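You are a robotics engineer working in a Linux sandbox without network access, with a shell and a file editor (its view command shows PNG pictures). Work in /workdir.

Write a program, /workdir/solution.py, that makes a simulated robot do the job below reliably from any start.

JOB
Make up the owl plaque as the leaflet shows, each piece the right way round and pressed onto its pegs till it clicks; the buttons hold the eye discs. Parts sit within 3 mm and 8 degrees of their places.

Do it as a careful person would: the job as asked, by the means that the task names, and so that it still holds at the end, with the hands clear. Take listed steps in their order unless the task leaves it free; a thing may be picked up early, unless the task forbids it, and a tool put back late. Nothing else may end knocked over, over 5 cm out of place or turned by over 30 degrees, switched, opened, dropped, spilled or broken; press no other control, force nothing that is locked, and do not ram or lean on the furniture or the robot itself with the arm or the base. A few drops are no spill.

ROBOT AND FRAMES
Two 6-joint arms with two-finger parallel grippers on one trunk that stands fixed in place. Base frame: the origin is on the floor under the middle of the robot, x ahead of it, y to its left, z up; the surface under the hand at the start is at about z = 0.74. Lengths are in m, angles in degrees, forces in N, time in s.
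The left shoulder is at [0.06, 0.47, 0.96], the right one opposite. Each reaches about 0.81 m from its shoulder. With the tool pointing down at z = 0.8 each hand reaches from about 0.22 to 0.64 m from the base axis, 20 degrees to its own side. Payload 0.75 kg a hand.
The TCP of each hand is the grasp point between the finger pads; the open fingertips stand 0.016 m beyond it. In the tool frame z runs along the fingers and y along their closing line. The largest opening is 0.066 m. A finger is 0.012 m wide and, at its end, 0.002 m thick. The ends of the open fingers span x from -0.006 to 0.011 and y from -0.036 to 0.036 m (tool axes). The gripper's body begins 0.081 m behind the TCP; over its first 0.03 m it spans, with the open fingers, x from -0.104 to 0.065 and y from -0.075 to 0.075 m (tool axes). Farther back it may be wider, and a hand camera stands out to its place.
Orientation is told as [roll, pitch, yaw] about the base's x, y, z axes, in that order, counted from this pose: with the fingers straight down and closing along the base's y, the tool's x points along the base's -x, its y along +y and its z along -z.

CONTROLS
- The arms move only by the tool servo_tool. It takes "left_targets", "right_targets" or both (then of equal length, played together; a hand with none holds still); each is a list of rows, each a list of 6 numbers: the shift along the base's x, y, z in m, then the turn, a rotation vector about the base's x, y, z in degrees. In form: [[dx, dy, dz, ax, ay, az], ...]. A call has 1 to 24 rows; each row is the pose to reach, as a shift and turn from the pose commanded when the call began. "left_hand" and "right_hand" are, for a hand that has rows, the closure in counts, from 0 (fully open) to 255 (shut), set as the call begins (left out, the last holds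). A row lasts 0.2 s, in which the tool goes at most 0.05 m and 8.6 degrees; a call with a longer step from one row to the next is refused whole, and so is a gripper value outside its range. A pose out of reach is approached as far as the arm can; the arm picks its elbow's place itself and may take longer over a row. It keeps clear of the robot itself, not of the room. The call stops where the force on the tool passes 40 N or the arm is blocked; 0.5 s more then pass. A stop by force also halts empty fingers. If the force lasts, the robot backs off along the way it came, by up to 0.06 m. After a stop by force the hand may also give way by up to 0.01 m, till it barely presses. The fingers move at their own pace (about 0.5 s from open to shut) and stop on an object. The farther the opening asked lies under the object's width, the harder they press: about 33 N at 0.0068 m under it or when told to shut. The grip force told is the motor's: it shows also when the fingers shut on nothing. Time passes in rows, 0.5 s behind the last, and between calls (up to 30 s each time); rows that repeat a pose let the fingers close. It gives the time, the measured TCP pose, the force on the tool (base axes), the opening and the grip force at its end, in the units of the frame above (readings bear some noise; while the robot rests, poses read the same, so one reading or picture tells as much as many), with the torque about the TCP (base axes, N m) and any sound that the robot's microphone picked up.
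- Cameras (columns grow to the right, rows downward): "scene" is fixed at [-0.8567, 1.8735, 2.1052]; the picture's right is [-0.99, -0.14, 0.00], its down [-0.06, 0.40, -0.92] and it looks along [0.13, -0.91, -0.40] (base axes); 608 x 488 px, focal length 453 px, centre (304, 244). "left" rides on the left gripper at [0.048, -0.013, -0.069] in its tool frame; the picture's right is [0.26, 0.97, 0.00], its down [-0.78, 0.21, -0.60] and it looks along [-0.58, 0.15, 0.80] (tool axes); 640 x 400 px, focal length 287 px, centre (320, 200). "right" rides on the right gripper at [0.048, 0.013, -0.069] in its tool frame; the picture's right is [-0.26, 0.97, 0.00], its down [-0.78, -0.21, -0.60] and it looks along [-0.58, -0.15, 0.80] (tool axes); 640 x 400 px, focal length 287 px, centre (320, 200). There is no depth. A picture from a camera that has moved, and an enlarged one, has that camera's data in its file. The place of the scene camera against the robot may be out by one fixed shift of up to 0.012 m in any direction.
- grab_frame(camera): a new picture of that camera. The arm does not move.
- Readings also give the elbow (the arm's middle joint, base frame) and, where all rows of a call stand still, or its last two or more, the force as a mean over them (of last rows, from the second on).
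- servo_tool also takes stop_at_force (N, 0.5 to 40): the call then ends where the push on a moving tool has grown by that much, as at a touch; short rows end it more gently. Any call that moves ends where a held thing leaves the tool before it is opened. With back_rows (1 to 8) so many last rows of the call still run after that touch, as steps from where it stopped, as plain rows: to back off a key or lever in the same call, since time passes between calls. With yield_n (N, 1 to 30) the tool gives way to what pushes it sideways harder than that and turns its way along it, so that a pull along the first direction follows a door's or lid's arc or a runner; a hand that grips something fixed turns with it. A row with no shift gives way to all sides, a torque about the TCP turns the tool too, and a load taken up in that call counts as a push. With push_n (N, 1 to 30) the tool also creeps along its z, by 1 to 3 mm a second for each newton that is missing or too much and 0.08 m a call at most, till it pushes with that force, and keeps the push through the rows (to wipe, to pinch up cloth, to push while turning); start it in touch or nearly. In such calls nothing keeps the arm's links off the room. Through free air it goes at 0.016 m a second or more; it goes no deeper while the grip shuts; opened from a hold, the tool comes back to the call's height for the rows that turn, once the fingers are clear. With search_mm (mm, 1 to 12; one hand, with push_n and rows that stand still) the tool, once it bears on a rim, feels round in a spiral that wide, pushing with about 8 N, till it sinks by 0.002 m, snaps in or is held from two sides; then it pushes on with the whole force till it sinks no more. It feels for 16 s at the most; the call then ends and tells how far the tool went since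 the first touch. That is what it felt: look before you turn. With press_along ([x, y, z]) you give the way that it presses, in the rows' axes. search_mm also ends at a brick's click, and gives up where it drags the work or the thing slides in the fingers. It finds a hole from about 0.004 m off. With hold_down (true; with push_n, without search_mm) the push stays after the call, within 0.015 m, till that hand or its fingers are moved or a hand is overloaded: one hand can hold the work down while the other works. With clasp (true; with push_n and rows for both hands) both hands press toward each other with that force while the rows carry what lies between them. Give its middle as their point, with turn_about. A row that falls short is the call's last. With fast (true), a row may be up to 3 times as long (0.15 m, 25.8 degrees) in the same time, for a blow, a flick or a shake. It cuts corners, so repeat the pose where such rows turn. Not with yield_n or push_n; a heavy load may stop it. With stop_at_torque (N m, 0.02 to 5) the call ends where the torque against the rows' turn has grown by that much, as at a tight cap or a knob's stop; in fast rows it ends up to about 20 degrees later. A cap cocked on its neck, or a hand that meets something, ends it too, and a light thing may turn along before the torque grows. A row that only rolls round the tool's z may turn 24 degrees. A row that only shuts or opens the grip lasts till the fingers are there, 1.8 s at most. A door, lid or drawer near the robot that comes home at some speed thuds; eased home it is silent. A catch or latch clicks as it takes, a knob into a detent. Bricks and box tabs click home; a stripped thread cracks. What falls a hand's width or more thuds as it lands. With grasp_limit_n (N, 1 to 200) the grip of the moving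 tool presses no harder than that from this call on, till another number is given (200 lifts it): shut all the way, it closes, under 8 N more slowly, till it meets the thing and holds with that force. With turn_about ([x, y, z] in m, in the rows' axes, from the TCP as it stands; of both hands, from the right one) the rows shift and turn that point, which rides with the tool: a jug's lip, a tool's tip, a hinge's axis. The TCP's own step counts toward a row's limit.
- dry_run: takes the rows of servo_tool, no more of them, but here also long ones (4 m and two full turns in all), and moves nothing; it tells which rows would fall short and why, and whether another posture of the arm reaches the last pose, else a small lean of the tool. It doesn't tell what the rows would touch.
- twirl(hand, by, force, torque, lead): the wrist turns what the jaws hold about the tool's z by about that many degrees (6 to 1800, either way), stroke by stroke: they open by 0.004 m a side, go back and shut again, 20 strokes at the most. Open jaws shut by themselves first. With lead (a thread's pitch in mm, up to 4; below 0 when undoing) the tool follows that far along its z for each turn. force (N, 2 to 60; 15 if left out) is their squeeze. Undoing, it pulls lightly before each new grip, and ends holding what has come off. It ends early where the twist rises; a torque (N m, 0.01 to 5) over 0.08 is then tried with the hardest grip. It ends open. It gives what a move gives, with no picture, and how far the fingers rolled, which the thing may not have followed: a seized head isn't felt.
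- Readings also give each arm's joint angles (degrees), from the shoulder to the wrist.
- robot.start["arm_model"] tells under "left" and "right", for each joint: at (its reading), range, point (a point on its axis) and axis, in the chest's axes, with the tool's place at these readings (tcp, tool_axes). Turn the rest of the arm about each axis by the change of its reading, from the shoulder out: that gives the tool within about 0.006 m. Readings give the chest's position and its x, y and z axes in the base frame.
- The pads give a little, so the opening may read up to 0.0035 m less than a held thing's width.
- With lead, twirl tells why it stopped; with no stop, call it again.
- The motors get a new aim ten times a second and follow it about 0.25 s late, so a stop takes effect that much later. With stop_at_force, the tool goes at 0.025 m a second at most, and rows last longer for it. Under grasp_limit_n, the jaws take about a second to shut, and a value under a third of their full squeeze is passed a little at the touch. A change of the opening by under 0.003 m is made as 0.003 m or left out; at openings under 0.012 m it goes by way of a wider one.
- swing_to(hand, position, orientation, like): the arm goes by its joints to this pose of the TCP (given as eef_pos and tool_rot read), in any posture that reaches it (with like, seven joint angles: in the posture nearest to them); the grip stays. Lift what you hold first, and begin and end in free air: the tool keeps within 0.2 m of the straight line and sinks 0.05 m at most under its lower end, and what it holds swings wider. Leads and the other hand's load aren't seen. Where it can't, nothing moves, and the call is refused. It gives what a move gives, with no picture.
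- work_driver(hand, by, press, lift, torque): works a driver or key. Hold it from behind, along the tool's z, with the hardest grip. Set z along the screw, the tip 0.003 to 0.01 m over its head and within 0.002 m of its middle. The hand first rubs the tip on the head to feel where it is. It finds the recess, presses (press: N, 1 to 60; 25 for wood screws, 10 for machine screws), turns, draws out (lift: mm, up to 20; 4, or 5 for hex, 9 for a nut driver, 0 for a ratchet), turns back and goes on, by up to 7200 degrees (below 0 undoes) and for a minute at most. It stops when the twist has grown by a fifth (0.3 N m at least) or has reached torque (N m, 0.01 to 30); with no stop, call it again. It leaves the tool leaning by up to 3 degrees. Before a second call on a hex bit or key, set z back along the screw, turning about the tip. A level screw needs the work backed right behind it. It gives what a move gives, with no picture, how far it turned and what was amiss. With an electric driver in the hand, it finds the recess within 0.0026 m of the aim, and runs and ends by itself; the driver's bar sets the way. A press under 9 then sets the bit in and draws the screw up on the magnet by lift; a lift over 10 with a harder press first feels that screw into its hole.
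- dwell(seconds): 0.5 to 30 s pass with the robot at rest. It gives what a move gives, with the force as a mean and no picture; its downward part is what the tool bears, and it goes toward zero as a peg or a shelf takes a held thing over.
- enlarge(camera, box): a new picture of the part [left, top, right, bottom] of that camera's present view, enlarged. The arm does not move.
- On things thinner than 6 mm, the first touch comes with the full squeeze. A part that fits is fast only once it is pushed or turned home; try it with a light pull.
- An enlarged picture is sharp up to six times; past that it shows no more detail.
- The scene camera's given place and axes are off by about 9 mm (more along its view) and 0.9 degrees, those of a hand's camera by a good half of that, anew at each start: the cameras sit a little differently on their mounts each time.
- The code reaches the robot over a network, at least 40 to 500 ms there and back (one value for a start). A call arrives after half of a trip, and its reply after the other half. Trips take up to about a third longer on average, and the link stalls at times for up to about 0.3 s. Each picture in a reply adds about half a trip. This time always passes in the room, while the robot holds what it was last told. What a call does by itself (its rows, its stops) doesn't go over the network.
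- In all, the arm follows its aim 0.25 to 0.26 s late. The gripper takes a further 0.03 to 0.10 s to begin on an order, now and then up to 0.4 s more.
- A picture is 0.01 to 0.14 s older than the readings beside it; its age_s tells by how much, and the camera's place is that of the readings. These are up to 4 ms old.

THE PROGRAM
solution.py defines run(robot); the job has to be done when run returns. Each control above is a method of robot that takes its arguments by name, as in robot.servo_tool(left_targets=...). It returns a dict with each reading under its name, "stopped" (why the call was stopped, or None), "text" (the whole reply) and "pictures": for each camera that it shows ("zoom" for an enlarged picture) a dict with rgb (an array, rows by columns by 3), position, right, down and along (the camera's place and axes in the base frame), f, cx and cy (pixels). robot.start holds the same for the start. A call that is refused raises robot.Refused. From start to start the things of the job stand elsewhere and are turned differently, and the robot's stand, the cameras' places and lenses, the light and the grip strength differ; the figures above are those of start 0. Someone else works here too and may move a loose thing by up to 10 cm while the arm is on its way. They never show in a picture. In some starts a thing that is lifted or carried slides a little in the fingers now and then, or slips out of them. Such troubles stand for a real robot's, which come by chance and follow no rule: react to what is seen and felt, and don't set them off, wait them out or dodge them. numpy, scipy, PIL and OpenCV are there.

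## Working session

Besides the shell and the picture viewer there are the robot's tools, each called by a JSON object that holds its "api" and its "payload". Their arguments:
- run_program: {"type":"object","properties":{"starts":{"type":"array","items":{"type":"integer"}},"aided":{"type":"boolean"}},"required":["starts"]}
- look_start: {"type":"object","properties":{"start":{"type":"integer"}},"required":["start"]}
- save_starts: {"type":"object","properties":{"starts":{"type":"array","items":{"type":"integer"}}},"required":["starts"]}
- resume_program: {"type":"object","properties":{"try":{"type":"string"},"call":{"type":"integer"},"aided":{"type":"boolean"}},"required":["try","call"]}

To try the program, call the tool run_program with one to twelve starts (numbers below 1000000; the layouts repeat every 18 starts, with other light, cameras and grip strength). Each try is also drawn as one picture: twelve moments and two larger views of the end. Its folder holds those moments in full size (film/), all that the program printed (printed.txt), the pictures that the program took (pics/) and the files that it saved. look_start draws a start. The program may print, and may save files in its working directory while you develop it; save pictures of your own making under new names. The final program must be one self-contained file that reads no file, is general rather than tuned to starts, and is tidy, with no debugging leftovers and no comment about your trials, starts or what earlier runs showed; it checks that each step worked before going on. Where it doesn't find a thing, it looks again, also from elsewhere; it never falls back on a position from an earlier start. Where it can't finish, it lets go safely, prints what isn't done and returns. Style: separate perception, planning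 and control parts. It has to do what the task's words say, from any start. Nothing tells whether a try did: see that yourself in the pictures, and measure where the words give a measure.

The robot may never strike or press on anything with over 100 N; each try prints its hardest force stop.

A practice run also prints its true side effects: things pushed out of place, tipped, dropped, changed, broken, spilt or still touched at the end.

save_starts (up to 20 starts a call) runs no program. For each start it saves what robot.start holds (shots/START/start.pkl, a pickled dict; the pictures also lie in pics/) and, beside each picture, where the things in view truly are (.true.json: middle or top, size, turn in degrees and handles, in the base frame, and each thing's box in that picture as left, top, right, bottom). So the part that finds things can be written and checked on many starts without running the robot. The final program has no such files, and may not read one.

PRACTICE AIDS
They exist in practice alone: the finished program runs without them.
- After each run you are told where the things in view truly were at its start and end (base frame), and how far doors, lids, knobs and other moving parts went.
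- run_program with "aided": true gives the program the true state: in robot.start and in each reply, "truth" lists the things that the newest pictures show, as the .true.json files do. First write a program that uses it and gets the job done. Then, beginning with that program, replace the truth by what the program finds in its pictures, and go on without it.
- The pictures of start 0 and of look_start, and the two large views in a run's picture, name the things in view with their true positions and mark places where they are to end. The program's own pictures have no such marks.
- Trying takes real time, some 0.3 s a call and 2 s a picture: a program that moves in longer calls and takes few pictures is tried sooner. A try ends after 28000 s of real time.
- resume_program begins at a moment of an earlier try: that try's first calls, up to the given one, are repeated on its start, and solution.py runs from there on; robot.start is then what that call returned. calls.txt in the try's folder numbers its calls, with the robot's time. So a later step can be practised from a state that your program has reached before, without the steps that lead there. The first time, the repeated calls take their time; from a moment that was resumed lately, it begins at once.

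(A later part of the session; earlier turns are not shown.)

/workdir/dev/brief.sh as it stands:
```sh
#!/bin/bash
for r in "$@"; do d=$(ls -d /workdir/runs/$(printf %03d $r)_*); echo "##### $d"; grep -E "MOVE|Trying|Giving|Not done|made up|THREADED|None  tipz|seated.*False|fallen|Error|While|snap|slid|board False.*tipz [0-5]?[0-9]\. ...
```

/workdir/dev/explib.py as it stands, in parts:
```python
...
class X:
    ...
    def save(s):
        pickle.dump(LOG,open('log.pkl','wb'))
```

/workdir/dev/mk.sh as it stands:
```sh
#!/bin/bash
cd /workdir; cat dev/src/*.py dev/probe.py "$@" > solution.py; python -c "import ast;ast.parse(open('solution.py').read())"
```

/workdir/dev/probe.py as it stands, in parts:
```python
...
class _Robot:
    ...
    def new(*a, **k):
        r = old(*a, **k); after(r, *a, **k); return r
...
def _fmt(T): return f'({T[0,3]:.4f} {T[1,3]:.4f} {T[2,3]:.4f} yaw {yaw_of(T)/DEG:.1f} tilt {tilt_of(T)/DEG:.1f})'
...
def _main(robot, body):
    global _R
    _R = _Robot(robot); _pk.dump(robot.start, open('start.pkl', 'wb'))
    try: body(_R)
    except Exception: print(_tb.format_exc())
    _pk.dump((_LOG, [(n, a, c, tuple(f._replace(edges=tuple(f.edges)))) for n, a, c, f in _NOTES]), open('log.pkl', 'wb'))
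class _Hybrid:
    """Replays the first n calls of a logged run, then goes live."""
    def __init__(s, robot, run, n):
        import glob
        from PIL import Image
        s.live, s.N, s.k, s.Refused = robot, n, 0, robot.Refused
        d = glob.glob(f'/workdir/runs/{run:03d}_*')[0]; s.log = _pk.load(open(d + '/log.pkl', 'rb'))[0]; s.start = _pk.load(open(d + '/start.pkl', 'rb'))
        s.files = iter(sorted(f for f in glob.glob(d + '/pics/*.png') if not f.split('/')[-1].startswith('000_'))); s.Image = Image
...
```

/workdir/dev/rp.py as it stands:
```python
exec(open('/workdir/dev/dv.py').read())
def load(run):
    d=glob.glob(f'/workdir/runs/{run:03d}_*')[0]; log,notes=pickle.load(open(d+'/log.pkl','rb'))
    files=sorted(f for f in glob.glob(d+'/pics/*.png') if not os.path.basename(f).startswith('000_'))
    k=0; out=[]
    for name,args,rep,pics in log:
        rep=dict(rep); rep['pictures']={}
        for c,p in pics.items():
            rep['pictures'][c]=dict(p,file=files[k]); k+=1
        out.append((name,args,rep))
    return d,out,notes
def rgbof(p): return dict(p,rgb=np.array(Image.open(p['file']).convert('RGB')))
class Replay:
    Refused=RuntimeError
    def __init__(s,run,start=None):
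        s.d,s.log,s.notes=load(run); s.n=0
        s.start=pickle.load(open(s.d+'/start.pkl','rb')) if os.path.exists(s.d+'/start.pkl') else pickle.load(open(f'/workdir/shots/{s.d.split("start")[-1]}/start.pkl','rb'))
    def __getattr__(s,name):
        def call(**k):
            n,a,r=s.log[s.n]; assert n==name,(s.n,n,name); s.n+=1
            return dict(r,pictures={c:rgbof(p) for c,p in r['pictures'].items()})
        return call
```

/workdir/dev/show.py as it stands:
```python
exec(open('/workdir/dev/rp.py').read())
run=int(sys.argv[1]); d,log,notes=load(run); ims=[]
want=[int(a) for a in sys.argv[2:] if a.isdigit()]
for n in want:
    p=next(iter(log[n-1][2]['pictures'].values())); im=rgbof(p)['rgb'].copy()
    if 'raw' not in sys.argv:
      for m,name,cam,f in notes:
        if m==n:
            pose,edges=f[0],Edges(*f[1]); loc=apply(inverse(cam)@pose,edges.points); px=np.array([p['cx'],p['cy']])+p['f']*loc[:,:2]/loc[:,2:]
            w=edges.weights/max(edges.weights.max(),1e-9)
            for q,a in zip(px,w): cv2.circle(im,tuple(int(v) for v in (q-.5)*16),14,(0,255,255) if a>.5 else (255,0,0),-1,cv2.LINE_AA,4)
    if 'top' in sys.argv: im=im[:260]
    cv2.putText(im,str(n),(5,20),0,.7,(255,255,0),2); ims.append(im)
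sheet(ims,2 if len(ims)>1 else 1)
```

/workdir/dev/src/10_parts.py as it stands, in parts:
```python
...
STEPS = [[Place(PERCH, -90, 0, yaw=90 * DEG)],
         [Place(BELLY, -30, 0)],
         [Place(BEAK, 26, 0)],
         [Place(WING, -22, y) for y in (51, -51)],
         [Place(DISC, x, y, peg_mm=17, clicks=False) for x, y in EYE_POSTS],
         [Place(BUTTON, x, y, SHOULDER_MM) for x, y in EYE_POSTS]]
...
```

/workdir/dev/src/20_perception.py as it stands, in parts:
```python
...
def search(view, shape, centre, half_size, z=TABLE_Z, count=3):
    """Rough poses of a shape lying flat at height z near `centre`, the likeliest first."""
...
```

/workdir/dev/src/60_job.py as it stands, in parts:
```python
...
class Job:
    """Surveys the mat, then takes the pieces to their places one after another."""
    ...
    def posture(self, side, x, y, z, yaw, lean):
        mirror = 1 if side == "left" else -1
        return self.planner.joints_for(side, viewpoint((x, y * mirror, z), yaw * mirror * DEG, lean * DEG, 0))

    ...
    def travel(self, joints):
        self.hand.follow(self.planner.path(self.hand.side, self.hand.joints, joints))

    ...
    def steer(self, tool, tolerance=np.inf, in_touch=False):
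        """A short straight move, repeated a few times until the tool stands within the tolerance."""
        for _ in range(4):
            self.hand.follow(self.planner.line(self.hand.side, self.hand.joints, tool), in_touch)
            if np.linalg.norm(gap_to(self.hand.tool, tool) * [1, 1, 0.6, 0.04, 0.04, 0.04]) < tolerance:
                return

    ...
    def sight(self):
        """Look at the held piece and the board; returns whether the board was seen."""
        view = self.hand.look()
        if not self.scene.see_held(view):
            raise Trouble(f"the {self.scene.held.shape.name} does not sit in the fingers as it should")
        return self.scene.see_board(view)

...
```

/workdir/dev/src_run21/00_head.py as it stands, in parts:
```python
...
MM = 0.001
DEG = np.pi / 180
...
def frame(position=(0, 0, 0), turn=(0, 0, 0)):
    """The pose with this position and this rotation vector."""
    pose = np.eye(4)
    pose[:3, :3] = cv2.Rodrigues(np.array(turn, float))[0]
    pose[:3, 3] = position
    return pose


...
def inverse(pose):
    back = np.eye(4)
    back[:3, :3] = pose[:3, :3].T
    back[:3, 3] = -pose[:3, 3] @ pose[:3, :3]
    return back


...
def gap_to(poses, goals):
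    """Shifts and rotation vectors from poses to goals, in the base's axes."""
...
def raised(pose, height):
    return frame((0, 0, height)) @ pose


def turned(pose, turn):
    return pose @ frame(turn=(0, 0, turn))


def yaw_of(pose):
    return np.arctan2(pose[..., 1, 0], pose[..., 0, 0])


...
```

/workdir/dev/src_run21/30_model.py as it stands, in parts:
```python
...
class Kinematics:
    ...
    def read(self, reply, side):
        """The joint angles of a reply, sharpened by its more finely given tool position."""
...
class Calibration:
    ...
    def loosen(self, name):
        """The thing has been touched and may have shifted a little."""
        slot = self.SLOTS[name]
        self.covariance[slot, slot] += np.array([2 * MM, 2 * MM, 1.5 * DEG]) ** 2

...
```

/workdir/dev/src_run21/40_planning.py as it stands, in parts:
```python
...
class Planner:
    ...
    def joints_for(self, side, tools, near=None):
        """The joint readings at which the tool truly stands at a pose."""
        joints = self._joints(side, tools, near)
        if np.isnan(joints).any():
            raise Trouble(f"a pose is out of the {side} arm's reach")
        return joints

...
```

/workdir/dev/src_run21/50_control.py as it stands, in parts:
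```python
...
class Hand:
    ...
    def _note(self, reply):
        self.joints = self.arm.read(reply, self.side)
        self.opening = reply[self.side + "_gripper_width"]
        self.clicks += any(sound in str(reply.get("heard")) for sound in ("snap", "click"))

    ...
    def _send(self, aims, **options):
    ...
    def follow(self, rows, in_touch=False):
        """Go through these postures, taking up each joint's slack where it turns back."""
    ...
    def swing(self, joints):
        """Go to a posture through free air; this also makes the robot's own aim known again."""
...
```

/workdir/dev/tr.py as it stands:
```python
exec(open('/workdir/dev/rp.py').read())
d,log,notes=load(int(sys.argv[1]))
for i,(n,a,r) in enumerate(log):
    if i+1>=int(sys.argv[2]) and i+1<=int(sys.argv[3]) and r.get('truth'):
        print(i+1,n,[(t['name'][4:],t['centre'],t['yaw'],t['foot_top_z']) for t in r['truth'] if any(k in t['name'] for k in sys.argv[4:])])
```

```bash
cd /workdir; sed -i 's|for r in "$@"; do d=$(ls -d /workdir/runs/$(printf %03d $r)_\*);|for d in $(for r in "$@"; do ls -d /workdir/runs/0$r*; done); do|' dev/brief.sh; sed -i "s|glob.glob(f'/workdir/runs/{run:03d}_\*')\[0\]|glob.glob(f'/workdir/runs/0{run}' + ('' if 'start' in str(run) else '_*'))[0]|" dev/rp.py dev/probe.py; sed -i 's/run=int(sys.argv\[1\])/run=sys.argv[1]/' dev/show.py; sed -i 's/load(int(sys.argv\[1\]))/load(sys.argv[1])/' dev/tr.py; dev/brief.sh 22
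```

```text
##### /workdir/runs/022_start0
[38] === MOVE perch right tilt 0 rock 0.0 cost 0.58  clock None
Trying again: the right arm was stopped: out of reach.
[65] === MOVE perch right tilt 0 rock 0.0 cost 0.59  clock 150.2
Trying again: the right arm was stopped: out of reach.
[88] === MOVE perch right tilt 0 rock 0.0 cost 0.60  clock 186.8
Trying again: the right arm was stopped: out of reach.
[109] === MOVE perch right tilt 0 rock 0.0 cost 0.61  clock 221.6
Trying again: the right arm was stopped: out of reach.
[130] === MOVE perch right tilt 0 rock 0.0 cost 0.61  clock 256.4
Trying again: the right arm was stopped: out of reach.
[151] === MOVE perch right tilt 0 rock 0.0 cost 0.61  clock 290.7
Trying again: the right arm was stopped: out of reach.
[173] === MOVE perch right tilt 0 rock 0.0 cost 0.62  clock 326.4
Trying again: the right arm was stopped: out of reach.
Giving up: too many tries have failed.
Not done: perch, belly, beak, wing, wing, eye disc, eye disc, eye button, eye button.
##### /workdir/runs/022_start1
[26] === MOVE perch right tilt 0 rock 0.0 cost 2.15 RELAY (0.2600 0.0200 0.7400 yaw -90.0 tilt 0.0) clock None
[47] === MOVE perch left tilt 0 rock 0.0 cost 0.07  clock 117.7
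[64] board False (0.3289 0.1612 0.7400 yaw 162.0 tilt 0.0)  tipz 52.0
Trying again: the board is not where it was.
[74] === MOVE perch left tilt 0 rock 0.0 cost 0.03  clock 160.2
[87] board False (0.3295 0.1609 0.7400 yaw 162.4 tilt 0.0)  tipz 50.6
Trying again: the board is not where it was.
[97] === MOVE perch left tilt 0 rock 0.0 cost 0.03  clock 190.5
[108] board False (0.3295 0.1610 0.7400 yaw 162.3 tilt 0.0)  tipz 46.1
Trying again: the board is not where it was.
[118] === MOVE perch left tilt 0 rock 0.0 cost 0.03  clock 218.5
[129] board False (0.3295 0.1611 0.7400 yaw 162.3 tilt 0.0)  tipz 48.9
Trying again: the board is not where it was.
[139] === MOVE perch left tilt 0 rock 0.0 cost 0.03  clock 247.4
[150] board False (0.3296 0.1610 0.7400 yaw 162.4 tilt 0.0)  tipz 46.6
Trying again: the board is not where it was.
[160] === MOVE perch left tilt 0 rock 0.0 cost 0.03  clock 275.7
[171] board False (0.3295 0.1612 0.7400 yaw 162.3 tilt 0.0)  tipz 47.2
Trying again: the board is not where it was.
Giving up: too many tries have failed.
Not done: perch, belly, beak, wing, wing, eye disc, eye disc, eye button, eye button.
##### /workdir/runs/022_start2
[38] === MOVE perch right tilt 8 rock 0.0 cost 0.30  clock None
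xxxxxxx[111] board False (0.3408 -0.0201 0.7400 yaw 168.8 tilt 0.0)  tipz 25.7
xx[127] board False (0.3409 -0.0202 0.7400 yaw 168.7 tilt 0.0)  tipz 23.8
xxTrying again: the perch does not go onto its pegs.
[152] === MOVE perch right tilt -8 rock 0.0 cost 0.31  clock 228.6
[165] board False (0.3409 -0.0205 0.7400 yaw 168.6 tilt 0.0)  tipz 50.6
Trying again: the board is not where it was.
[175] === MOVE perch right tilt -8 rock 0.0 cost 0.31  clock 259.6
[189] board False (0.3403 -0.0201 0.7400 yaw 168.6 tilt 0.0)  tipz 51.2
Trying again: the board is not where it was.
[199] === MOVE perch right tilt -8 rock 0.0 cost 0.31  clock 287.4
[211] board False (0.3403 -0.0203 0.7400 yaw 168.7 tilt 0.0)  tipz 52.1
Trying again: the board is not where it was.
[221] === MOVE perch right tilt -8 rock 0.0 cost 0.31  clock 313.3
[234] board False (0.3405 -0.0205 0.7400 yaw 168.6 tilt 0.0)  tipz 49.9
Trying again: the board is not where it was.
[244] === MOVE perch right tilt -8 rock 0.0 cost 0.31  clock 340.4
[259] board False (0.3402 -0.0202 0.7400 yaw 168.7 tilt 0.0)  tipz 52.8
Trying again: the board is not where it was.
[269] === MOVE perch right tilt -8 rock 0.0 cost 0.31  clock 369.4
[281] board False (0.3406 -0.0202 0.7400 yaw 168.7 tilt 0.0)  tipz 52.0
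Trying again: the board is not where it was.
Giving up: too many tries have failed.
Not done: perch, belly, beak, wing, wing, eye disc, eye disc, eye button, eye button.
##### /workdir/runs/022_start4
[32] === MOVE perch right tilt -24 rock 0.0 cost 2.45  clock None
xxxxxxxxxxxTrying again: the perch does not go onto its pegs.
[151] === MOVE perch left tilt 8 rock 0.0 cost 0.51  clock 253.0
xxxx[206] board False (0.3889 0.0488 0.7400 yaw -11.2 tilt 0.0)  tipz 10.9
[206] THREADED perch bias [ 0.65 -0.51  1.13  0.03 -0.16 -0.01]
(snap)[224] === MOVE belly left tilt 0 rock 0.0 cost 0.11  clock 348.9
xxxxxx[295] THREADED belly bias [ 0.35 -0.3   1.38  0.41 -0.33  0.19]
(snap)[310] === MOVE beak left tilt -8 rock 0.0 cost 0.29  clock 452.7
[337] THREADED beak bias [ 1.07 -0.09  1.02 -0.18 -0.11 -1.69]
(snap)[354] === MOVE wing left tilt 0 rock 0.0 cost 0.10  clock 509.0
[377] THREADED wing bias [ 0.51 -0.28  0.98 -0.24  0.01 -0.03]
(snap)[394] === MOVE wing right tilt 0 rock 0.0 cost 0.37  clock 566.3
[416] THREADED wing bias [ 0.49  0.02  2.04 -0.33 -0.11  0.01]
(snap)[432] === MOVE eye disc right tilt 24 rock 0.0 cost 2.03  clock 620.7
[463] THREADED eye disc bias [ 0.08 -0.34  1.38  0.29 -0.05 -0.29]
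[466] === MOVE eye disc right tilt 0 rock 0.0 cost 2.30 RELAY (0.2900 -0.0400 0.7400 yaw 60.0 tilt 0.0) clock None
[487] === MOVE eye disc left tilt -8 rock 0.0 cost 0.27  clock 714.4
[507] held True [ 1.12 -0.16 -1.   -0.34 -1.51 -0.  ] slid
[507] board False (0.3899 0.0479 0.7400 yaw -11.1 tilt 0.0)  tipz 52.9
Trying again: the board is not where it was.
[511] board False (0.3899 0.0479 0.7400 yaw -11.1 tilt 0.0)  tipz 51.3
[517] === MOVE eye disc left tilt -8 rock 0.0 cost 0.27  clock 760.4
[547] THREADED eye disc bias [ 0.49  0.76  0.01  0.2  -0.11  0.04]
[550] === MOVE eye button right tilt 16 rock 0.0 cost 0.88  clock None
[574] THREADED eye button bias [-0.01  0.38  0.72  0.55 -0.26  0.06]
(snap)[586] === MOVE eye button right tilt 0 rock 0.0 cost 2.26 RELAY (0.2900 -0.0400 0.7400 yaw 60.0 tilt 0.0) clock 859.7
[599] board False (0.3908 0.0470 0.7400 yaw -11.8 tilt 0.0)  tipz 52.0
[605] === MOVE eye button left tilt -8 rock 0.0 cost 0.26  clock 894.3
x[644] THREADED eye button bias [ 0.62 -0.57  1.17  0.04  0.05  0.03]
(snap)The owl plaque is made up.
```

```bash
cd /workdir; python dev/show.py 22_start1 64; cp /tmp/v/a.png /tmp/v/1.png;  python dev/show.py 22_start2 $(grep -E "board True" runs/022_start2/printed.txt | awk -F'[][]' '$2>50{print $2}' | head -3) 165; cp /tmp/v/a.png /tmp/v/2.png; python dev/show.py 22_start4 507; python -c "
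from PIL import Image
a,b,c=[Image.open(f'/tmp/v/{n}.png') for n in '12a']; S=Image.new('RGB',(1280,1200)); S.paste(b,(0,0)); S.paste(a,(0,800)); S.paste(c,(640,800)); S.save('/tmp/v/a.png')"; grep -v -E "steer left|go left" runs/022_start2/printed.txt | awk -F'[][]' '$2>=38 && $2<=140' | cut -c1-130
```

```text
[38] board True (0.3398 -0.0192 0.7400 yaw 168.7 tilt 0.0) seen 0.52 agr 0.96 tipz 60.7
[38] stock [('beak', '(0.3237 0.1633 0.7400 yaw -98.0 tilt 0.0)'), ('eye disc', '(0.4564 0.2586 0.7400 yaw 0.0 tilt 0.0)'), ('wing
[38] === MOVE perch right tilt 8 rock 0.0 cost 0.30  clock None
[42] grip 0.03 -> 0.03 0.0
[43] piece perch (0.3604 -0.2518 0.7400 yaw 57.7 tilt 0.0) seen 0.92 agr 0.75 tipz 45.3
[46] piece perch (0.3606 -0.2516 0.7400 yaw 57.8 tilt 0.0) seen 0.89 agr 0.76 tipz 17.3
[48] piece perch (0.3605 -0.2515 0.7400 yaw 57.8 tilt 0.0) seen 0.88 agr 0.77 tipz 4.0
[49] grip 0 -> 0.0152 32.0
[53] held True [ 1.21 -0.4  -0.36 -0.97 -0.3   0.31] 
[53] board True (0.3408 -0.0188 0.7400 yaw 168.9 tilt 0.0) seen 0.18 agr 0.93 tipz 47.2
[55] held True [ 1.2  -0.48 -0.36 -1.14 -0.25  0.3 ] 
[55] board True (0.3405 -0.0190 0.7400 yaw 168.9 tilt 0.0) seen 0.14 agr 0.78 tipz 30.5
[60] sink to 5.6 off [-0.52 -0.82 -5.58 -0.07  0.08  0.07] F [-3.6 -4.9  7.7]
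[62] held True [ 1.19 -0.52 -0.34 -1.5  -0.02  0.24] 
[62] board True (0.3400 -0.0201 0.7400 yaw 168.6 tilt 0.0) seen 0.13 agr 0.97 tipz 20.6
[67] sink to 7.3 off [-0.48 -0.38 -7.31 -0.18  0.34  0.1 ] F [-3.5 -3.7  2.9]
[69] held True [ 1.19 -0.5  -0.37 -1.28 -0.04  0.24] 
[69] board True (0.3402 -0.0199 0.7400 yaw 168.6 tilt 0.0) seen 0.13 agr 0.90 tipz 24.8
[75] sink to 6.3 off [-1.12 -1.18 -6.26 -0.38  0.28  0.14] F [-1.1 -1.2  7. ]
[77] held True [ 1.28 -0.5  -0.31 -1.39 -0.73  0.18] 
[77] board True (0.3400 -0.0202 0.7400 yaw 168.5 tilt 0.0) seen 0.13 agr 0.85 tipz 22.1
[86] sink to 6.3 off [-1.11 -1.61 -6.32 -0.51  0.31  0.17] F [-0.4  0.5  5.8]
[88] held True [ 1.31 -0.48 -0.29 -1.3  -0.99  0.16] 
[88] board True (0.3403 -0.0203 0.7400 yaw 168.6 tilt 0.0) seen 0.13 agr 0.61 tipz 26.9
[94] sink to 6.0 off [-0.86 -1.02 -6.   -0.16  0.16  0.19] F [-8.2 -9.5  5.5]
[96] held True [ 1.36 -0.49 -0.25 -1.32 -1.41  0.08] 
[96] board True (0.3407 -0.0202 0.7400 yaw 168.8 tilt 0.0) seen 0.13 agr 0.67 tipz 25.2
[101] sink to 6.2 off [-0.3  -0.34 -6.2  -0.08  0.21 -0.08] F [-1.5 -2.   6. ]
[103] held True [ 1.38 -0.5  -0.23 -1.41 -1.54  0.08] 
[103] board True (0.3408 -0.0201 0.7400 yaw 168.8 tilt 0.0) seen 0.12 agr 0.78 tipz 23.7
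[109] sink to 9.6 off [-1.68 -1.66 -9.56 -0.42  0.44  0.15] F [2.4 1.5 2.9]
[111] held True [ 1.38 -0.47 -0.22 -1.32 -1.6   0.1 ] 
[111] board False (0.3408 -0.0201 0.7400 yaw 168.8 tilt 0.0)  tipz 25.7
[117] sink to 6.3 off [-0.75 -0.63 -6.29 -0.22  0.26  0.3 ] F [-3.9 -4.1  2.3]
[119] held True [ 1.38 -0.49 -0.23 -1.37 -1.54  0.09] 
[119] board True (0.3409 -0.0202 0.7400 yaw 168.7 tilt 0.0) seen 0.13 agr 0.68 tipz 25.9
[125] sink to 5.9 off [-1.09 -0.64 -5.93 -0.17  0.12  0.03] F [-3.9 -4.4  6.6]
[127] held True [ 1.41 -0.48 -0.21 -1.4  -1.82  0.12] 
[127] board False (0.3409 -0.0202 0.7400 yaw 168.7 tilt 0.0)  tipz 23.8
[131] sink to 8.0 off [-0.46 -0.47 -8.   -0.28  0.21  0.24] F [-3.5 -5.6  2.6]
[133] held True [ 1.41 -0.49 -0.21 -1.45 -1.83  0.11] 
[133] board True (0.3408 -0.0202 0.7400 yaw 168.7 tilt 0.0) seen 0.13 agr 0.84 tipz 25.5
```

View /tmp/v/a.png

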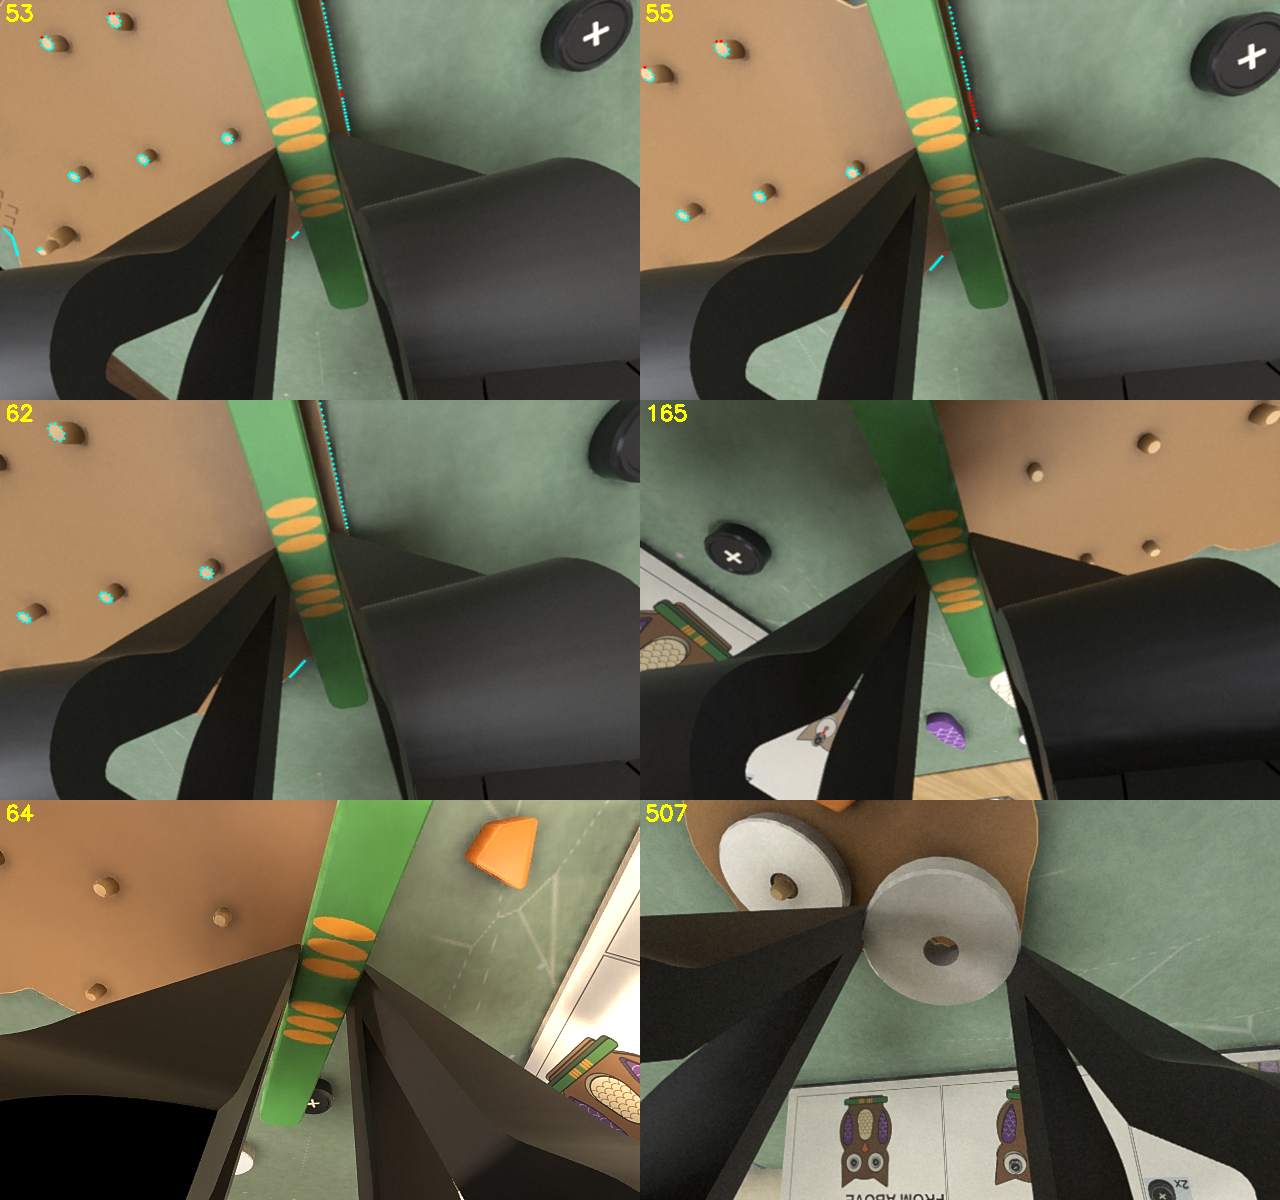

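```bash
cd /workdir; grep -n "search_mm" dev/*.py | cut -c1-260; grep -l -i "spiral\|since the first touch\|first touch" runs/*/printed.txt; grep -h -i "spiral\|first touch" runs/*/printed.txt | cut -c1-400 | head; cat > /tmp/s1.py <<'E'
import re,glob,numpy as np
np.set_printoptions(precision=2,suppress=True)
for d in sorted(glob.glob('/workdir/runs/02[12]_*')):
    L=open(d+'/printed.txt').read().split('\n'); side=None; rows=[]; seq=[]
    for l in L:
        m=re.search(r'MOVE .* (left|right) tilt',l)
        if m: side=m.group(1)
        if 'steer left' in l: seq.append([float(x) for x in re.search(r'left \[(.*?)\]',l).group(1).split()])
        elif 'sink to' in l and len(seq)>=3 and prev=='board': rows.append((side,seq[0][:3],seq[1][:3],seq[2][:3])); seq=[]
        elif l.startswith('['): seq=[]; prev=l.split()[1]
    for s in 'left','right':
        a=np.array([r[1:] for r in rows if r[0]==s])
        if len(a)>2: print(d[-10:],s,len(a),'mean',a.mean(0).round(2).tolist(),'sd',a.std(0).round(2).tolist())
E
python /tmp/s1.py
```

```text
runs/015_start3/printed.txt
  [72] servo_tool stopped=None ['the right tool went since the first touch: [-0.0002, -0.0003, -0.0008]']
021_start3 left 5 mean [[0.12, 0.39, 0.6], [-0.24, -0.04, -0.39], [-0.07, 0.08, -1.33]] sd [[0.35, 0.6, 0.84], [0.62, 0.49, 0.35], [0.5, 0.49, 0.81]]
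021_start3 right 22 mean [[-0.33, 0.43, -0.2], [-0.52, 0.28, -0.69], [-0.52, 0.14, -1.26]] sd [[0.76, 0.54, 0.88], [0.58, 0.67, 0.95], [0.66, 0.71, 1.1]]
022_start0 right 7 mean [[1.18, 0.32, 1.34], [0.61, 0.1, 0.73], [0.1, -0.37, 0.38]] sd [[0.65, 0.55, 0.54], [0.85, 0.71, 0.58], [0.76, 0.62, 0.43]]
022_start1 left 6 mean [[-0.57, -0.6, 0.49], [0.24, -0.24, 0.7], [0.56, -0.36, 0.38]] sd [[0.8, 1.12, 0.86], [0.58, 1.3, 0.79], [0.48, 1.16, 0.25]]
022_start2 right 18 mean [[-0.12, -0.35, -1.31], [0.13, -0.12, -1.01], [-0.12, -0.47, -1.38]] sd [[0.56, 0.53, 1.25], [0.88, 0.66, 1.12], [0.84, 0.73, 1.28]]
022_start4 left 18 mean [[0.0, 0.12, -0.68], [-0.15, 0.01, -0.29], [-0.43, 0.24, -1.13]] sd [[0.84, 0.9, 1.09], [0.81, 0.74, 1.29], [0.9, 0.82, 1.02]]
022_start4 right 17 mean [[-0.08, 0.15, -0.49], [0.16, -0.07, -0.66], [0.21, -0.06, -1.07]] sd [[1.14, 1.05, 1.28], [1.14, 1.05, 1.09], [1.09, 0.91, 1.34]]
```

```bash
cd /workdir; cat runs/015_start3/printed.txt | tail -22 | cut -c1-220; sed -n 68,76p runs/015_start3/calls.txt | cut -c1-300; cat > dev/x6.py <<'E'
class _Stop(Exception): pass
def _body(robot):
    job = Job(robot); old = Job.sink
    def sink(j, tool, start):
        r = old(j, tool, start)
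        if robot.n >= 60: raise _Stop(tool)
        return r
    Job.sink = sink
    try: job.run()
    except _Stop as s: tool = s.args[0]
    Job.sink = old; h = job.hand; side = h.side
    def report(tag):
        job.calibration.loosen('board'); job.sight()
        print(tag, 'piece in board', gap_to(turned(STEPS[0][0].pose, np.pi * round(yaw_of(inverse(STEPS[0][0].pose) @ inverse(job.scene.board) @ h.tool @ job.scene.held.pose) / np.pi)), inverse(job.scene.board) @ h.tool @ job.scene.held.pose) / _UNIT, _fmt(job.scene.board))
    report('before')
    for k in range(4):
        r = robot.servo_tool(**{side + '_targets': [[0] * 6] * 2}, push_n=8, search_mm=3, press_along=[0, 0, -1])
        h._note(r); print(r['clock'], r[side + '_contact_force']); h.aim = h.joints
        report('after search')
        h.swing(job.planner.joints_for(side, raised(h.tool, 0.02), h.joints)); report('lifted')
        goal = turned(STEPS[0][0].pose, np.pi * round(yaw_of(inverse(STEPS[0][0].pose) @ inverse(job.scene.board) @ h.tool @ job.scene.held.pose) / np.pi))
        aim = [(2, 0), (0, 2), (-1.5, -1.5), (0, 0)][k]
        t = job.scene.board @ frame((aim[0] * MM, aim[1] * MM, 0)) @ goal @ inverse(job.scene.held.pose)
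        job.steer(raised(t, 10 * MM), 1.5 * MM); job.sink(raised(t, 5 * MM), 5 * MM); report('landed')
def run(robot): _main(_Hybrid(robot, '22_start2', 60), _body)
E
dev/mk.sh dev/x6.py
```

```text
[53] grip 0 -> 0.015 33.0
[54] held [-0.83  0.08  0.16  0.22 -0.16 -0.35]
[55] steer left [ 0.94 -0.68  0.01  0.16 -0.41  0.14] droop [ 0.08 -1.15 -0.11 -0.18 -0.54 -0.04]
[56] go left [ 2.19  0.38  2.9   0.28  0.16 -0.49] droop [-0.19 -1.27 -0.42  0.08 -0.28  0.03]
[57] held [-0.09  0.02 -0.05 -0.33  0.01  0.02]
[57] board True (0.3712 0.0087 0.7400 yaw -1.4 tilt 0.0) seen 0.22 agr 0.93 tipz 48.8
[61] steer left [ 0.6   0.61 -0.45  0.21 -0.34  0.21] droop [ 0.05 -1.17 -0.37 -0.01 -0.06 -0.04]
[62] held [ 0.05  0.03 -0.06  0.24 -0.12  0.03]
[62] board True (0.3713 0.0088 0.7400 yaw -1.4 tilt 0.0) seen 0.16 agr 0.82 tipz 33.7
[63] steer left [-0.07  0.27  1.43  0.07  0.04 -0.06] droop [ 0.04 -1.25 -0.39  0.03  0.05 -0.02]
[64] held [ 0.    0.01 -0.01  0.02  0.    0.01]
[64] board True (0.3713 0.0088 0.7400 yaw -1.4 tilt 0.0) seen 0.13 agr 0.78 tipz 22.1
[70] steer left [ 0.33  0.73 -0.15  0.47 -0.04  0.11] droop [-0.04 -1.14 -0.43  0.15 -0.19 -0.09]
[71] held [-0.02 -0.03  0.02 -0.18  0.05 -0.03]
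[71] board True (0.3713 0.0088 0.7400 yaw -1.4 tilt 0.0) seen 0.13 agr 0.80 tipz 19.7
-----
  [72] servo_tool stopped=None ['the right tool went since the first touch: [-0.0002, -0.0003, -0.0008]']
[72] search [ 2.77  0.42 -0.82 -0.61 -1.36  0.23] F [4.0, 12.8, 8.5] [-0.39, 0.16, 0.03] e [ 0.07  0.48 -1.94 -0.13  3.95  0.53] [('back board', [0.38, 0.012, 0.753], -90.0, [0.74, 0.766]), ('perch', [0.282, 0.012, 0.765
[73] still [ 2.57  0.43 -0.81 -0.61 -1.35  0.23] F [2.9, 12.5, 8.8] [-0.38, 0.13, 0.01] e [ 0.08  0.51 -2.   -0.13  3.97  0.53] [('back board', [0.38, 0.012, 0.753], -90.0, [0.74, 0.766]), ('perch', [0.282, 0.012, 0.765]
  [74] servo_tool stopped=None ['heard: snap']
[74] yield [ 6.59 -1.54 -3.3  -1.13 -2.48 -0.05] F [-6.5, -9.4, 31.4] [-0.6, 0.36, -0.06] e [ 0.09  0.29 -2.11 -0.07  5.55  0.23] [('back board', [0.38, 0.012, 0.753], -90.0, [0.74, 0.766]), ('perch', [0.282, 0.012, 0.76
[75] yield [ 7.03 -1.78 -3.32 -1.2  -2.59 -0.05] F [-2.7, -2.9, 30.1] [-0.62, 0.42, -0.07] e [ 0.09  0.28 -2.11 -0.05  5.69  0.22] [('back board', [0.38, 0.012, 0.753], -90.0, [0.74, 0.766]), ('perch', [0.282, 0.012, 0.7
68 114.3 s servo_tool
69 115.1 s servo_tool
70 115.9 s servo_tool
71 116.0 s grab_frame
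72 163.7 s servo_tool
73 165.1 s servo_tool
74 167.7 s servo_tool
75 170.3 s servo_tool
76 170.4 s grab_frame
```

{"api": "resume_program", "payload": {"try": "022_start2", "call": 60}}

```text
start 2: the program ran to its end; ended at 250 s after 39 calls; force stops 0; side effects: owl perch is still touched; picture: runs/023_start2/film.png
truly, at the start (base frame, m): owl back board middle [0.339, -0.013, 0.753], turned 80.0 degrees; eye disc middle [0.464, 0.265, 0.745], turned -163.0 degrees; eye disc middle [0.517, -0.161, 0.745], turned 105.0 degrees; owl perch middle [0.373, -0.247, 0.745], turned -121.0 degrees; owl belly middle [0.449, 0.152, 0.745], turned -166.0 degrees; owl beak middle [0.33, 0.166, 0.745], turned 173.0 degrees; owl wing middle [0.551, 0.213, 0.745], turned 177.0 degrees; owl wing middle [0.357, -0.349, 0.745], turned -82.0 degrees; eye button middle [0.644, -0.285, 0.745], turned -162.0 degrees; owl leaflet middle [0.682, -0.03, 0.873], turned -90.0 degrees; bead box middle [0.238, 0.485, 0.749], turned -82.0 degrees; ribbon reel middle [0.388, 0.535, 0.749], turned -110.0 degrees
truly, at the end (base frame, m): owl back board middle [0.329, -0.013, 0.753], turned 75.0 degrees; eye disc middle [0.464, 0.265, 0.745], turned -163.0 degrees; eye disc middle [0.517, -0.161, 0.745], turned 105.0 degrees; owl perch middle [0.437, -0.03, 0.762], turned 79.0 degrees; owl belly middle [0.449, 0.152, 0.745], turned -166.0 degrees; owl beak middle [0.33, 0.166, 0.745], turned 173.0 degrees; owl wing middle [0.551, 0.213, 0.745], turned 177.0 degrees; owl wing middle [0.357, -0.349, 0.745], turned -82.0 degrees; eye button middle [0.543, -0.047, 0.745], turned -133.0 degrees; owl leaflet middle [0.682, -0.03, 0.873], turned -90.0 degrees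; bead box middle [0.238, 0.485, 0.749], turned -82.0 degrees; ribbon reel middle [0.388, 0.535, 0.749], turned -110.0 degrees; pink mailer right inner wall middle [0.266, 0.576, 0.741], turned to 0.0 degrees (shut 90.0, open 0.0); pink mailer right wall top middle [0.266, 0.61, 0.741], turned to 0.0 degrees (shut 90.0, open 0.0); pink mailer right outer wall middle [0.266, 0.645, 0.741], turned to -0.0 degrees (shut 90.0, open 0.0); pink mailer right back ear middle [0.355, 0.654, 0.741], turned to 0.0 degrees (shut 90.0, open 0.0)
truly, parts that move: pink mailer right inner wall turns from 90 (shut) to 0 (open) degrees: 0 at the start, 0 to 0 on the way, 0 at the end; pink mailer right wall top turns from 90 (shut) to 0 (open) degrees: 0 at the start, 0 to 0 on the way, 0 at the end; pink mailer right outer wall turns from 90 (shut) to 0 (open) degrees: -0 at the start, -0 to -0 on the way, -0 at the end; pink mailer right back ear turns from 90 (shut) to 0 (open) degrees: 0 at the start, 0 to 0 on the way, 0 at the end; pink mailer right front ear turns from 90 (shut) to 0 (open) degrees: -0 at the start, -0 to -0 on the way, -0 at the end; pink mailer right lid wing turns from 90 (shut) to 0 (open) degrees: 0 at the start, 0 to 0 on the way, 0 at the end
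0003, 0.003, -0.0014]']
218.5 [-0.6, -1.1, 9.7]
[82] held True [ 1.7  -0.47  2.42 -1.4  -3.57  0.15] slid
[82] board False (0.3408 -0.0191 0.7400 yaw 168.8 tilt 0.0)  tipz 16.6
after search piece in board [-2.08 -2.92  6.4   0.5   0.26 -0.52] (0.3408 -0.0191 0.7400 yaw 168.8 tilt 0.0)
[84] held True [ 1.64 -0.53  2.43 -1.85 -2.97  0.12] 
[84] board False (0.3408 -0.0191 0.7400 yaw 168.8 tilt 0.0)  tipz 17.5
lifted piece in board [ 1.87  2.85  7.34  1.41 -1.28 -0.88] (0.3408 -0.0191 0.7400 yaw 168.8 tilt 0.0)
[85] steer left [ 0.54  0.17  1.76  0.38  0.05 -0.69] droop [ 0.08 -1.31 -0.25  0.   -0.23 -0.06]
[86] steer left [ 0.57 -0.48  0.24  0.03  0.12 -0.46] droop [ 0.08 -1.31 -0.25  0.   -0.23 -0.06]
[87] steer left [-0.47 -2.24 -1.88 -0.58  0.35 -0.31] droop [ 0.08 -1.31 -0.25  0.   -0.23 -0.06]
[88] steer left [-0.46 -1.94 -2.49 -0.51  0.27 -0.04] droop [ 0.08 -1.31 -0.25  0.   -0.23 -0.06]
[88] sink to 2.5 off [-0.46 -1.94 -2.49 -0.51  0.27 -0.04] F [-2.1 -3.6  1.8]
[89] held True [ 1.67 -0.57  2.4  -1.95 -2.95  0.09] 
[89] board False (0.3408 -0.0191 0.7400 yaw 168.8 tilt 0.0)  tipz 18.0
landed piece in board [-2.41 -3.51  7.74 -0.64  0.06  0.05] (0.3408 -0.0191 0.7400 yaw 168.8 tilt 0.0)
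  [90] servo_tool stopped=None ['the right tool went since the first touch: [-0.001, -0.0004, -0.0024]']
243.2 [-6.9, -10.1, 11.7]
[91] held True [ 1.75 -0.64  2.87 -1.74 -0.81  0.2 ] 
[91] board False (0.3408 -0.0191 0.7400 yaw 168.8 tilt 0.0)  tipz 13.3
after search piece in board [-2.82 -3.64  3.51 -3.57  1.23  0.05] (0.3408 -0.0191 0.7400 yaw 168.8 tilt 0.0)
[93] held True [ 1.73 -0.64  2.85 -1.74 -0.51  0.16] 
[93] board False (0.3408 -0.0191 0.7400 yaw 168.8 tilt 0.0)  tipz 14.2
lifted piece in board [ 0.71  1.6   4.43 -2.37  0.17  0.1 ] (0.3408 -0.0191 0.7400 yaw 168.8 tilt 0.0)
[95] steer left [ 0.19  0.43  0.28  0.25 -0.08 -0.09] droop [ 0.1  -1.28 -0.37 -0.08 -0.14  0.09]
[96] steer left [ 0.13 -0.71 -1.47 -0.04 -0.06  0.01] droop [ 0.1  -1.28 -0.37 -0.08 -0.14  0.09]
[97] steer left [ 0.01 -1.01 -1.66 -0.11 -0.01  0.03] droop [ 0.1  -1.28 -0.37 -0.08 -0.14  0.09]
[98] steer left [ 0.34 -0.6  -1.11 -0.02 -0.11 -0.02] droop [ 0.1  -1.28 -0.37 -0.08 -0.14  0.09]
[98] sink to 1.1 off [ 0.34 -0.6  -1.11 -0.02 -0.11 -0.02] F [0.1 0.4 2.5]
[99] held True [ 1.73 -0.64  2.84 -1.72 -0.51  0.15] 
[99] board False (0.3408 -0.0191 0.7400 yaw 168.8 tilt 0.0)  tipz 16.0
landed piece in board [-0.53 -0.37  6.3  -0.07 -0.08  0.01] (0.3408 -0.0191 0.7400 yaw 168.8 tilt 0.0)
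```

```bash
cd /workdir; cat > dev/x7.py <<'E'
def _body(robot):
    job = Job(robot); H = job.hands; out = []; rng = np.random.default_rng(0)
    for side, hand in H.items():
        for x, y, yaw, lean in (0.33, 0.1, 0, 0), (0.45, 0.02, 80, 10):
            hand.swing(job.posture(side, 0.3, 0.3, 0.95, 0, 0)); job.hand = hand
            q = job.posture(side, x, y, 0.86, yaw, lean); job.travel(q)
            def rec(tag, rows):
                b, a, s = hand.joints, hand.aim, hand.sense
                hand._send(rows); out.append((side, x, tag, (hand.aim - a) / DEG, (hand.joints - b) / DEG, (hand.aim - hand.joints) / DEG))
            for rep in range(3):
                hand.follow([q + np.array([0, -1, 0, 0, 0, 0]) * DEG + rng.uniform(-.5, .5, 6) * DEG]); hand.follow([q])
                for k in range(4): rec('j2', [hand.aim + np.array([0, .15, 0, 0, 0, 0]) * DEG])
                for k in range(8):
                    d = np.r_[0, 0, 0, rng.choice([-1, 1], 3) * rng.uniform(.1, .6, 3)]; rec('wrist', [hand.aim + d * DEG])
                for k in range(2): rec('j2', [hand.aim + np.array([0, .3, 0, 0, 0, 0]) * DEG])
        hand.swing(job.posture(side, 0.3, 0.4, 0.95, 0, 0))
    _pk.dump(out, open('id.pkl', 'wb'))
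def run(robot): _main(robot, _body)
E
dev/mk.sh dev/x7.py
```

```text
(no output)
```

{"api": "run_program", "payload": {"starts": [2]}}

```text
start 2: the program ran to its end; ended at 196 s after 202 calls; force stops 0; side effects: none; picture: runs/024_start2/film.png
truly, at the start (base frame, m): owl back board middle [0.339, -0.013, 0.753], turned 80.0 degrees; eye disc middle [0.464, 0.265, 0.745], turned -163.0 degrees; eye disc middle [0.517, -0.161, 0.745], turned 105.0 degrees; owl perch middle [0.373, -0.247, 0.745], turned -121.0 degrees; owl belly middle [0.449, 0.152, 0.745], turned -166.0 degrees; owl beak middle [0.33, 0.166, 0.745], turned 173.0 degrees; owl wing middle [0.551, 0.213, 0.745], turned 177.0 degrees; owl wing middle [0.357, -0.349, 0.745], turned -82.0 degrees; eye button middle [0.644, -0.285, 0.745], turned -162.0 degrees; owl leaflet middle [0.682, -0.03, 0.873], turned -90.0 degrees; bead box middle [0.238, 0.485, 0.749], turned -82.0 degrees; ribbon reel middle [0.388, 0.535, 0.749], turned -110.0 degrees
truly, at the end (base frame, m): owl back board middle [0.339, -0.013, 0.753], turned 80.0 degrees; eye disc middle [0.464, 0.265, 0.745], turned -163.0 degrees; eye disc middle [0.517, -0.161, 0.745], turned 105.0 degrees; owl perch middle [0.373, -0.247, 0.745], turned -121.0 degrees; owl belly middle [0.449, 0.152, 0.745], turned -166.0 degrees; owl beak middle [0.33, 0.166, 0.745], turned 173.0 degrees; owl wing middle [0.551, 0.213, 0.745], turned 177.0 degrees; owl wing middle [0.357, -0.349, 0.745], turned -82.0 degrees; eye button middle [0.644, -0.285, 0.745], turned -162.0 degrees; bead box middle [0.238, 0.485, 0.749], turned -82.0 degrees; ribbon reel middle [0.388, 0.535, 0.749], turned -110.0 degrees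; pink mailer right inner wall middle [0.266, 0.576, 0.741], turned to 0.0 degrees (shut 90.0, open 0.0); pink mailer right wall top middle [0.266, 0.61, 0.741], turned to 0.0 degrees (shut 90.0, open 0.0); pink mailer right outer wall middle [0.266, 0.645, 0.741], turned to -0.0 degrees (shut 90.0, open 0.0); pink mailer right back ear middle [0.355, 0.654, 0.741], turned to 0.0 degrees (shut 90.0, open 0.0); pink mailer right front ear middle [0.176, 0.654, 0.741], turned to -0.0 degrees (shut 90.0, open 0.0)
truly, parts that move: pink mailer right inner wall turns from 90 (shut) to 0 (open) degrees: 0 at the start, 0 to 0 on the way, 0 at the end; pink mailer right wall top turns from 90 (shut) to 0 (open) degrees: 0 at the start, 0 to 0 on the way, 0 at the end; pink mailer right outer wall turns from 90 (shut) to 0 (open) degrees: -0 at the start, -0 to -0 on the way, -0 at the end; pink mailer right back ear turns from 90 (shut) to 0 (open) degrees: 0 at the start, 0 to 0 on the way, 0 at the end; pink mailer right front ear turns from 90 (shut) to 0 (open) degrees: -0 at the start, -0 to -0 on the way, -0 at the end
```

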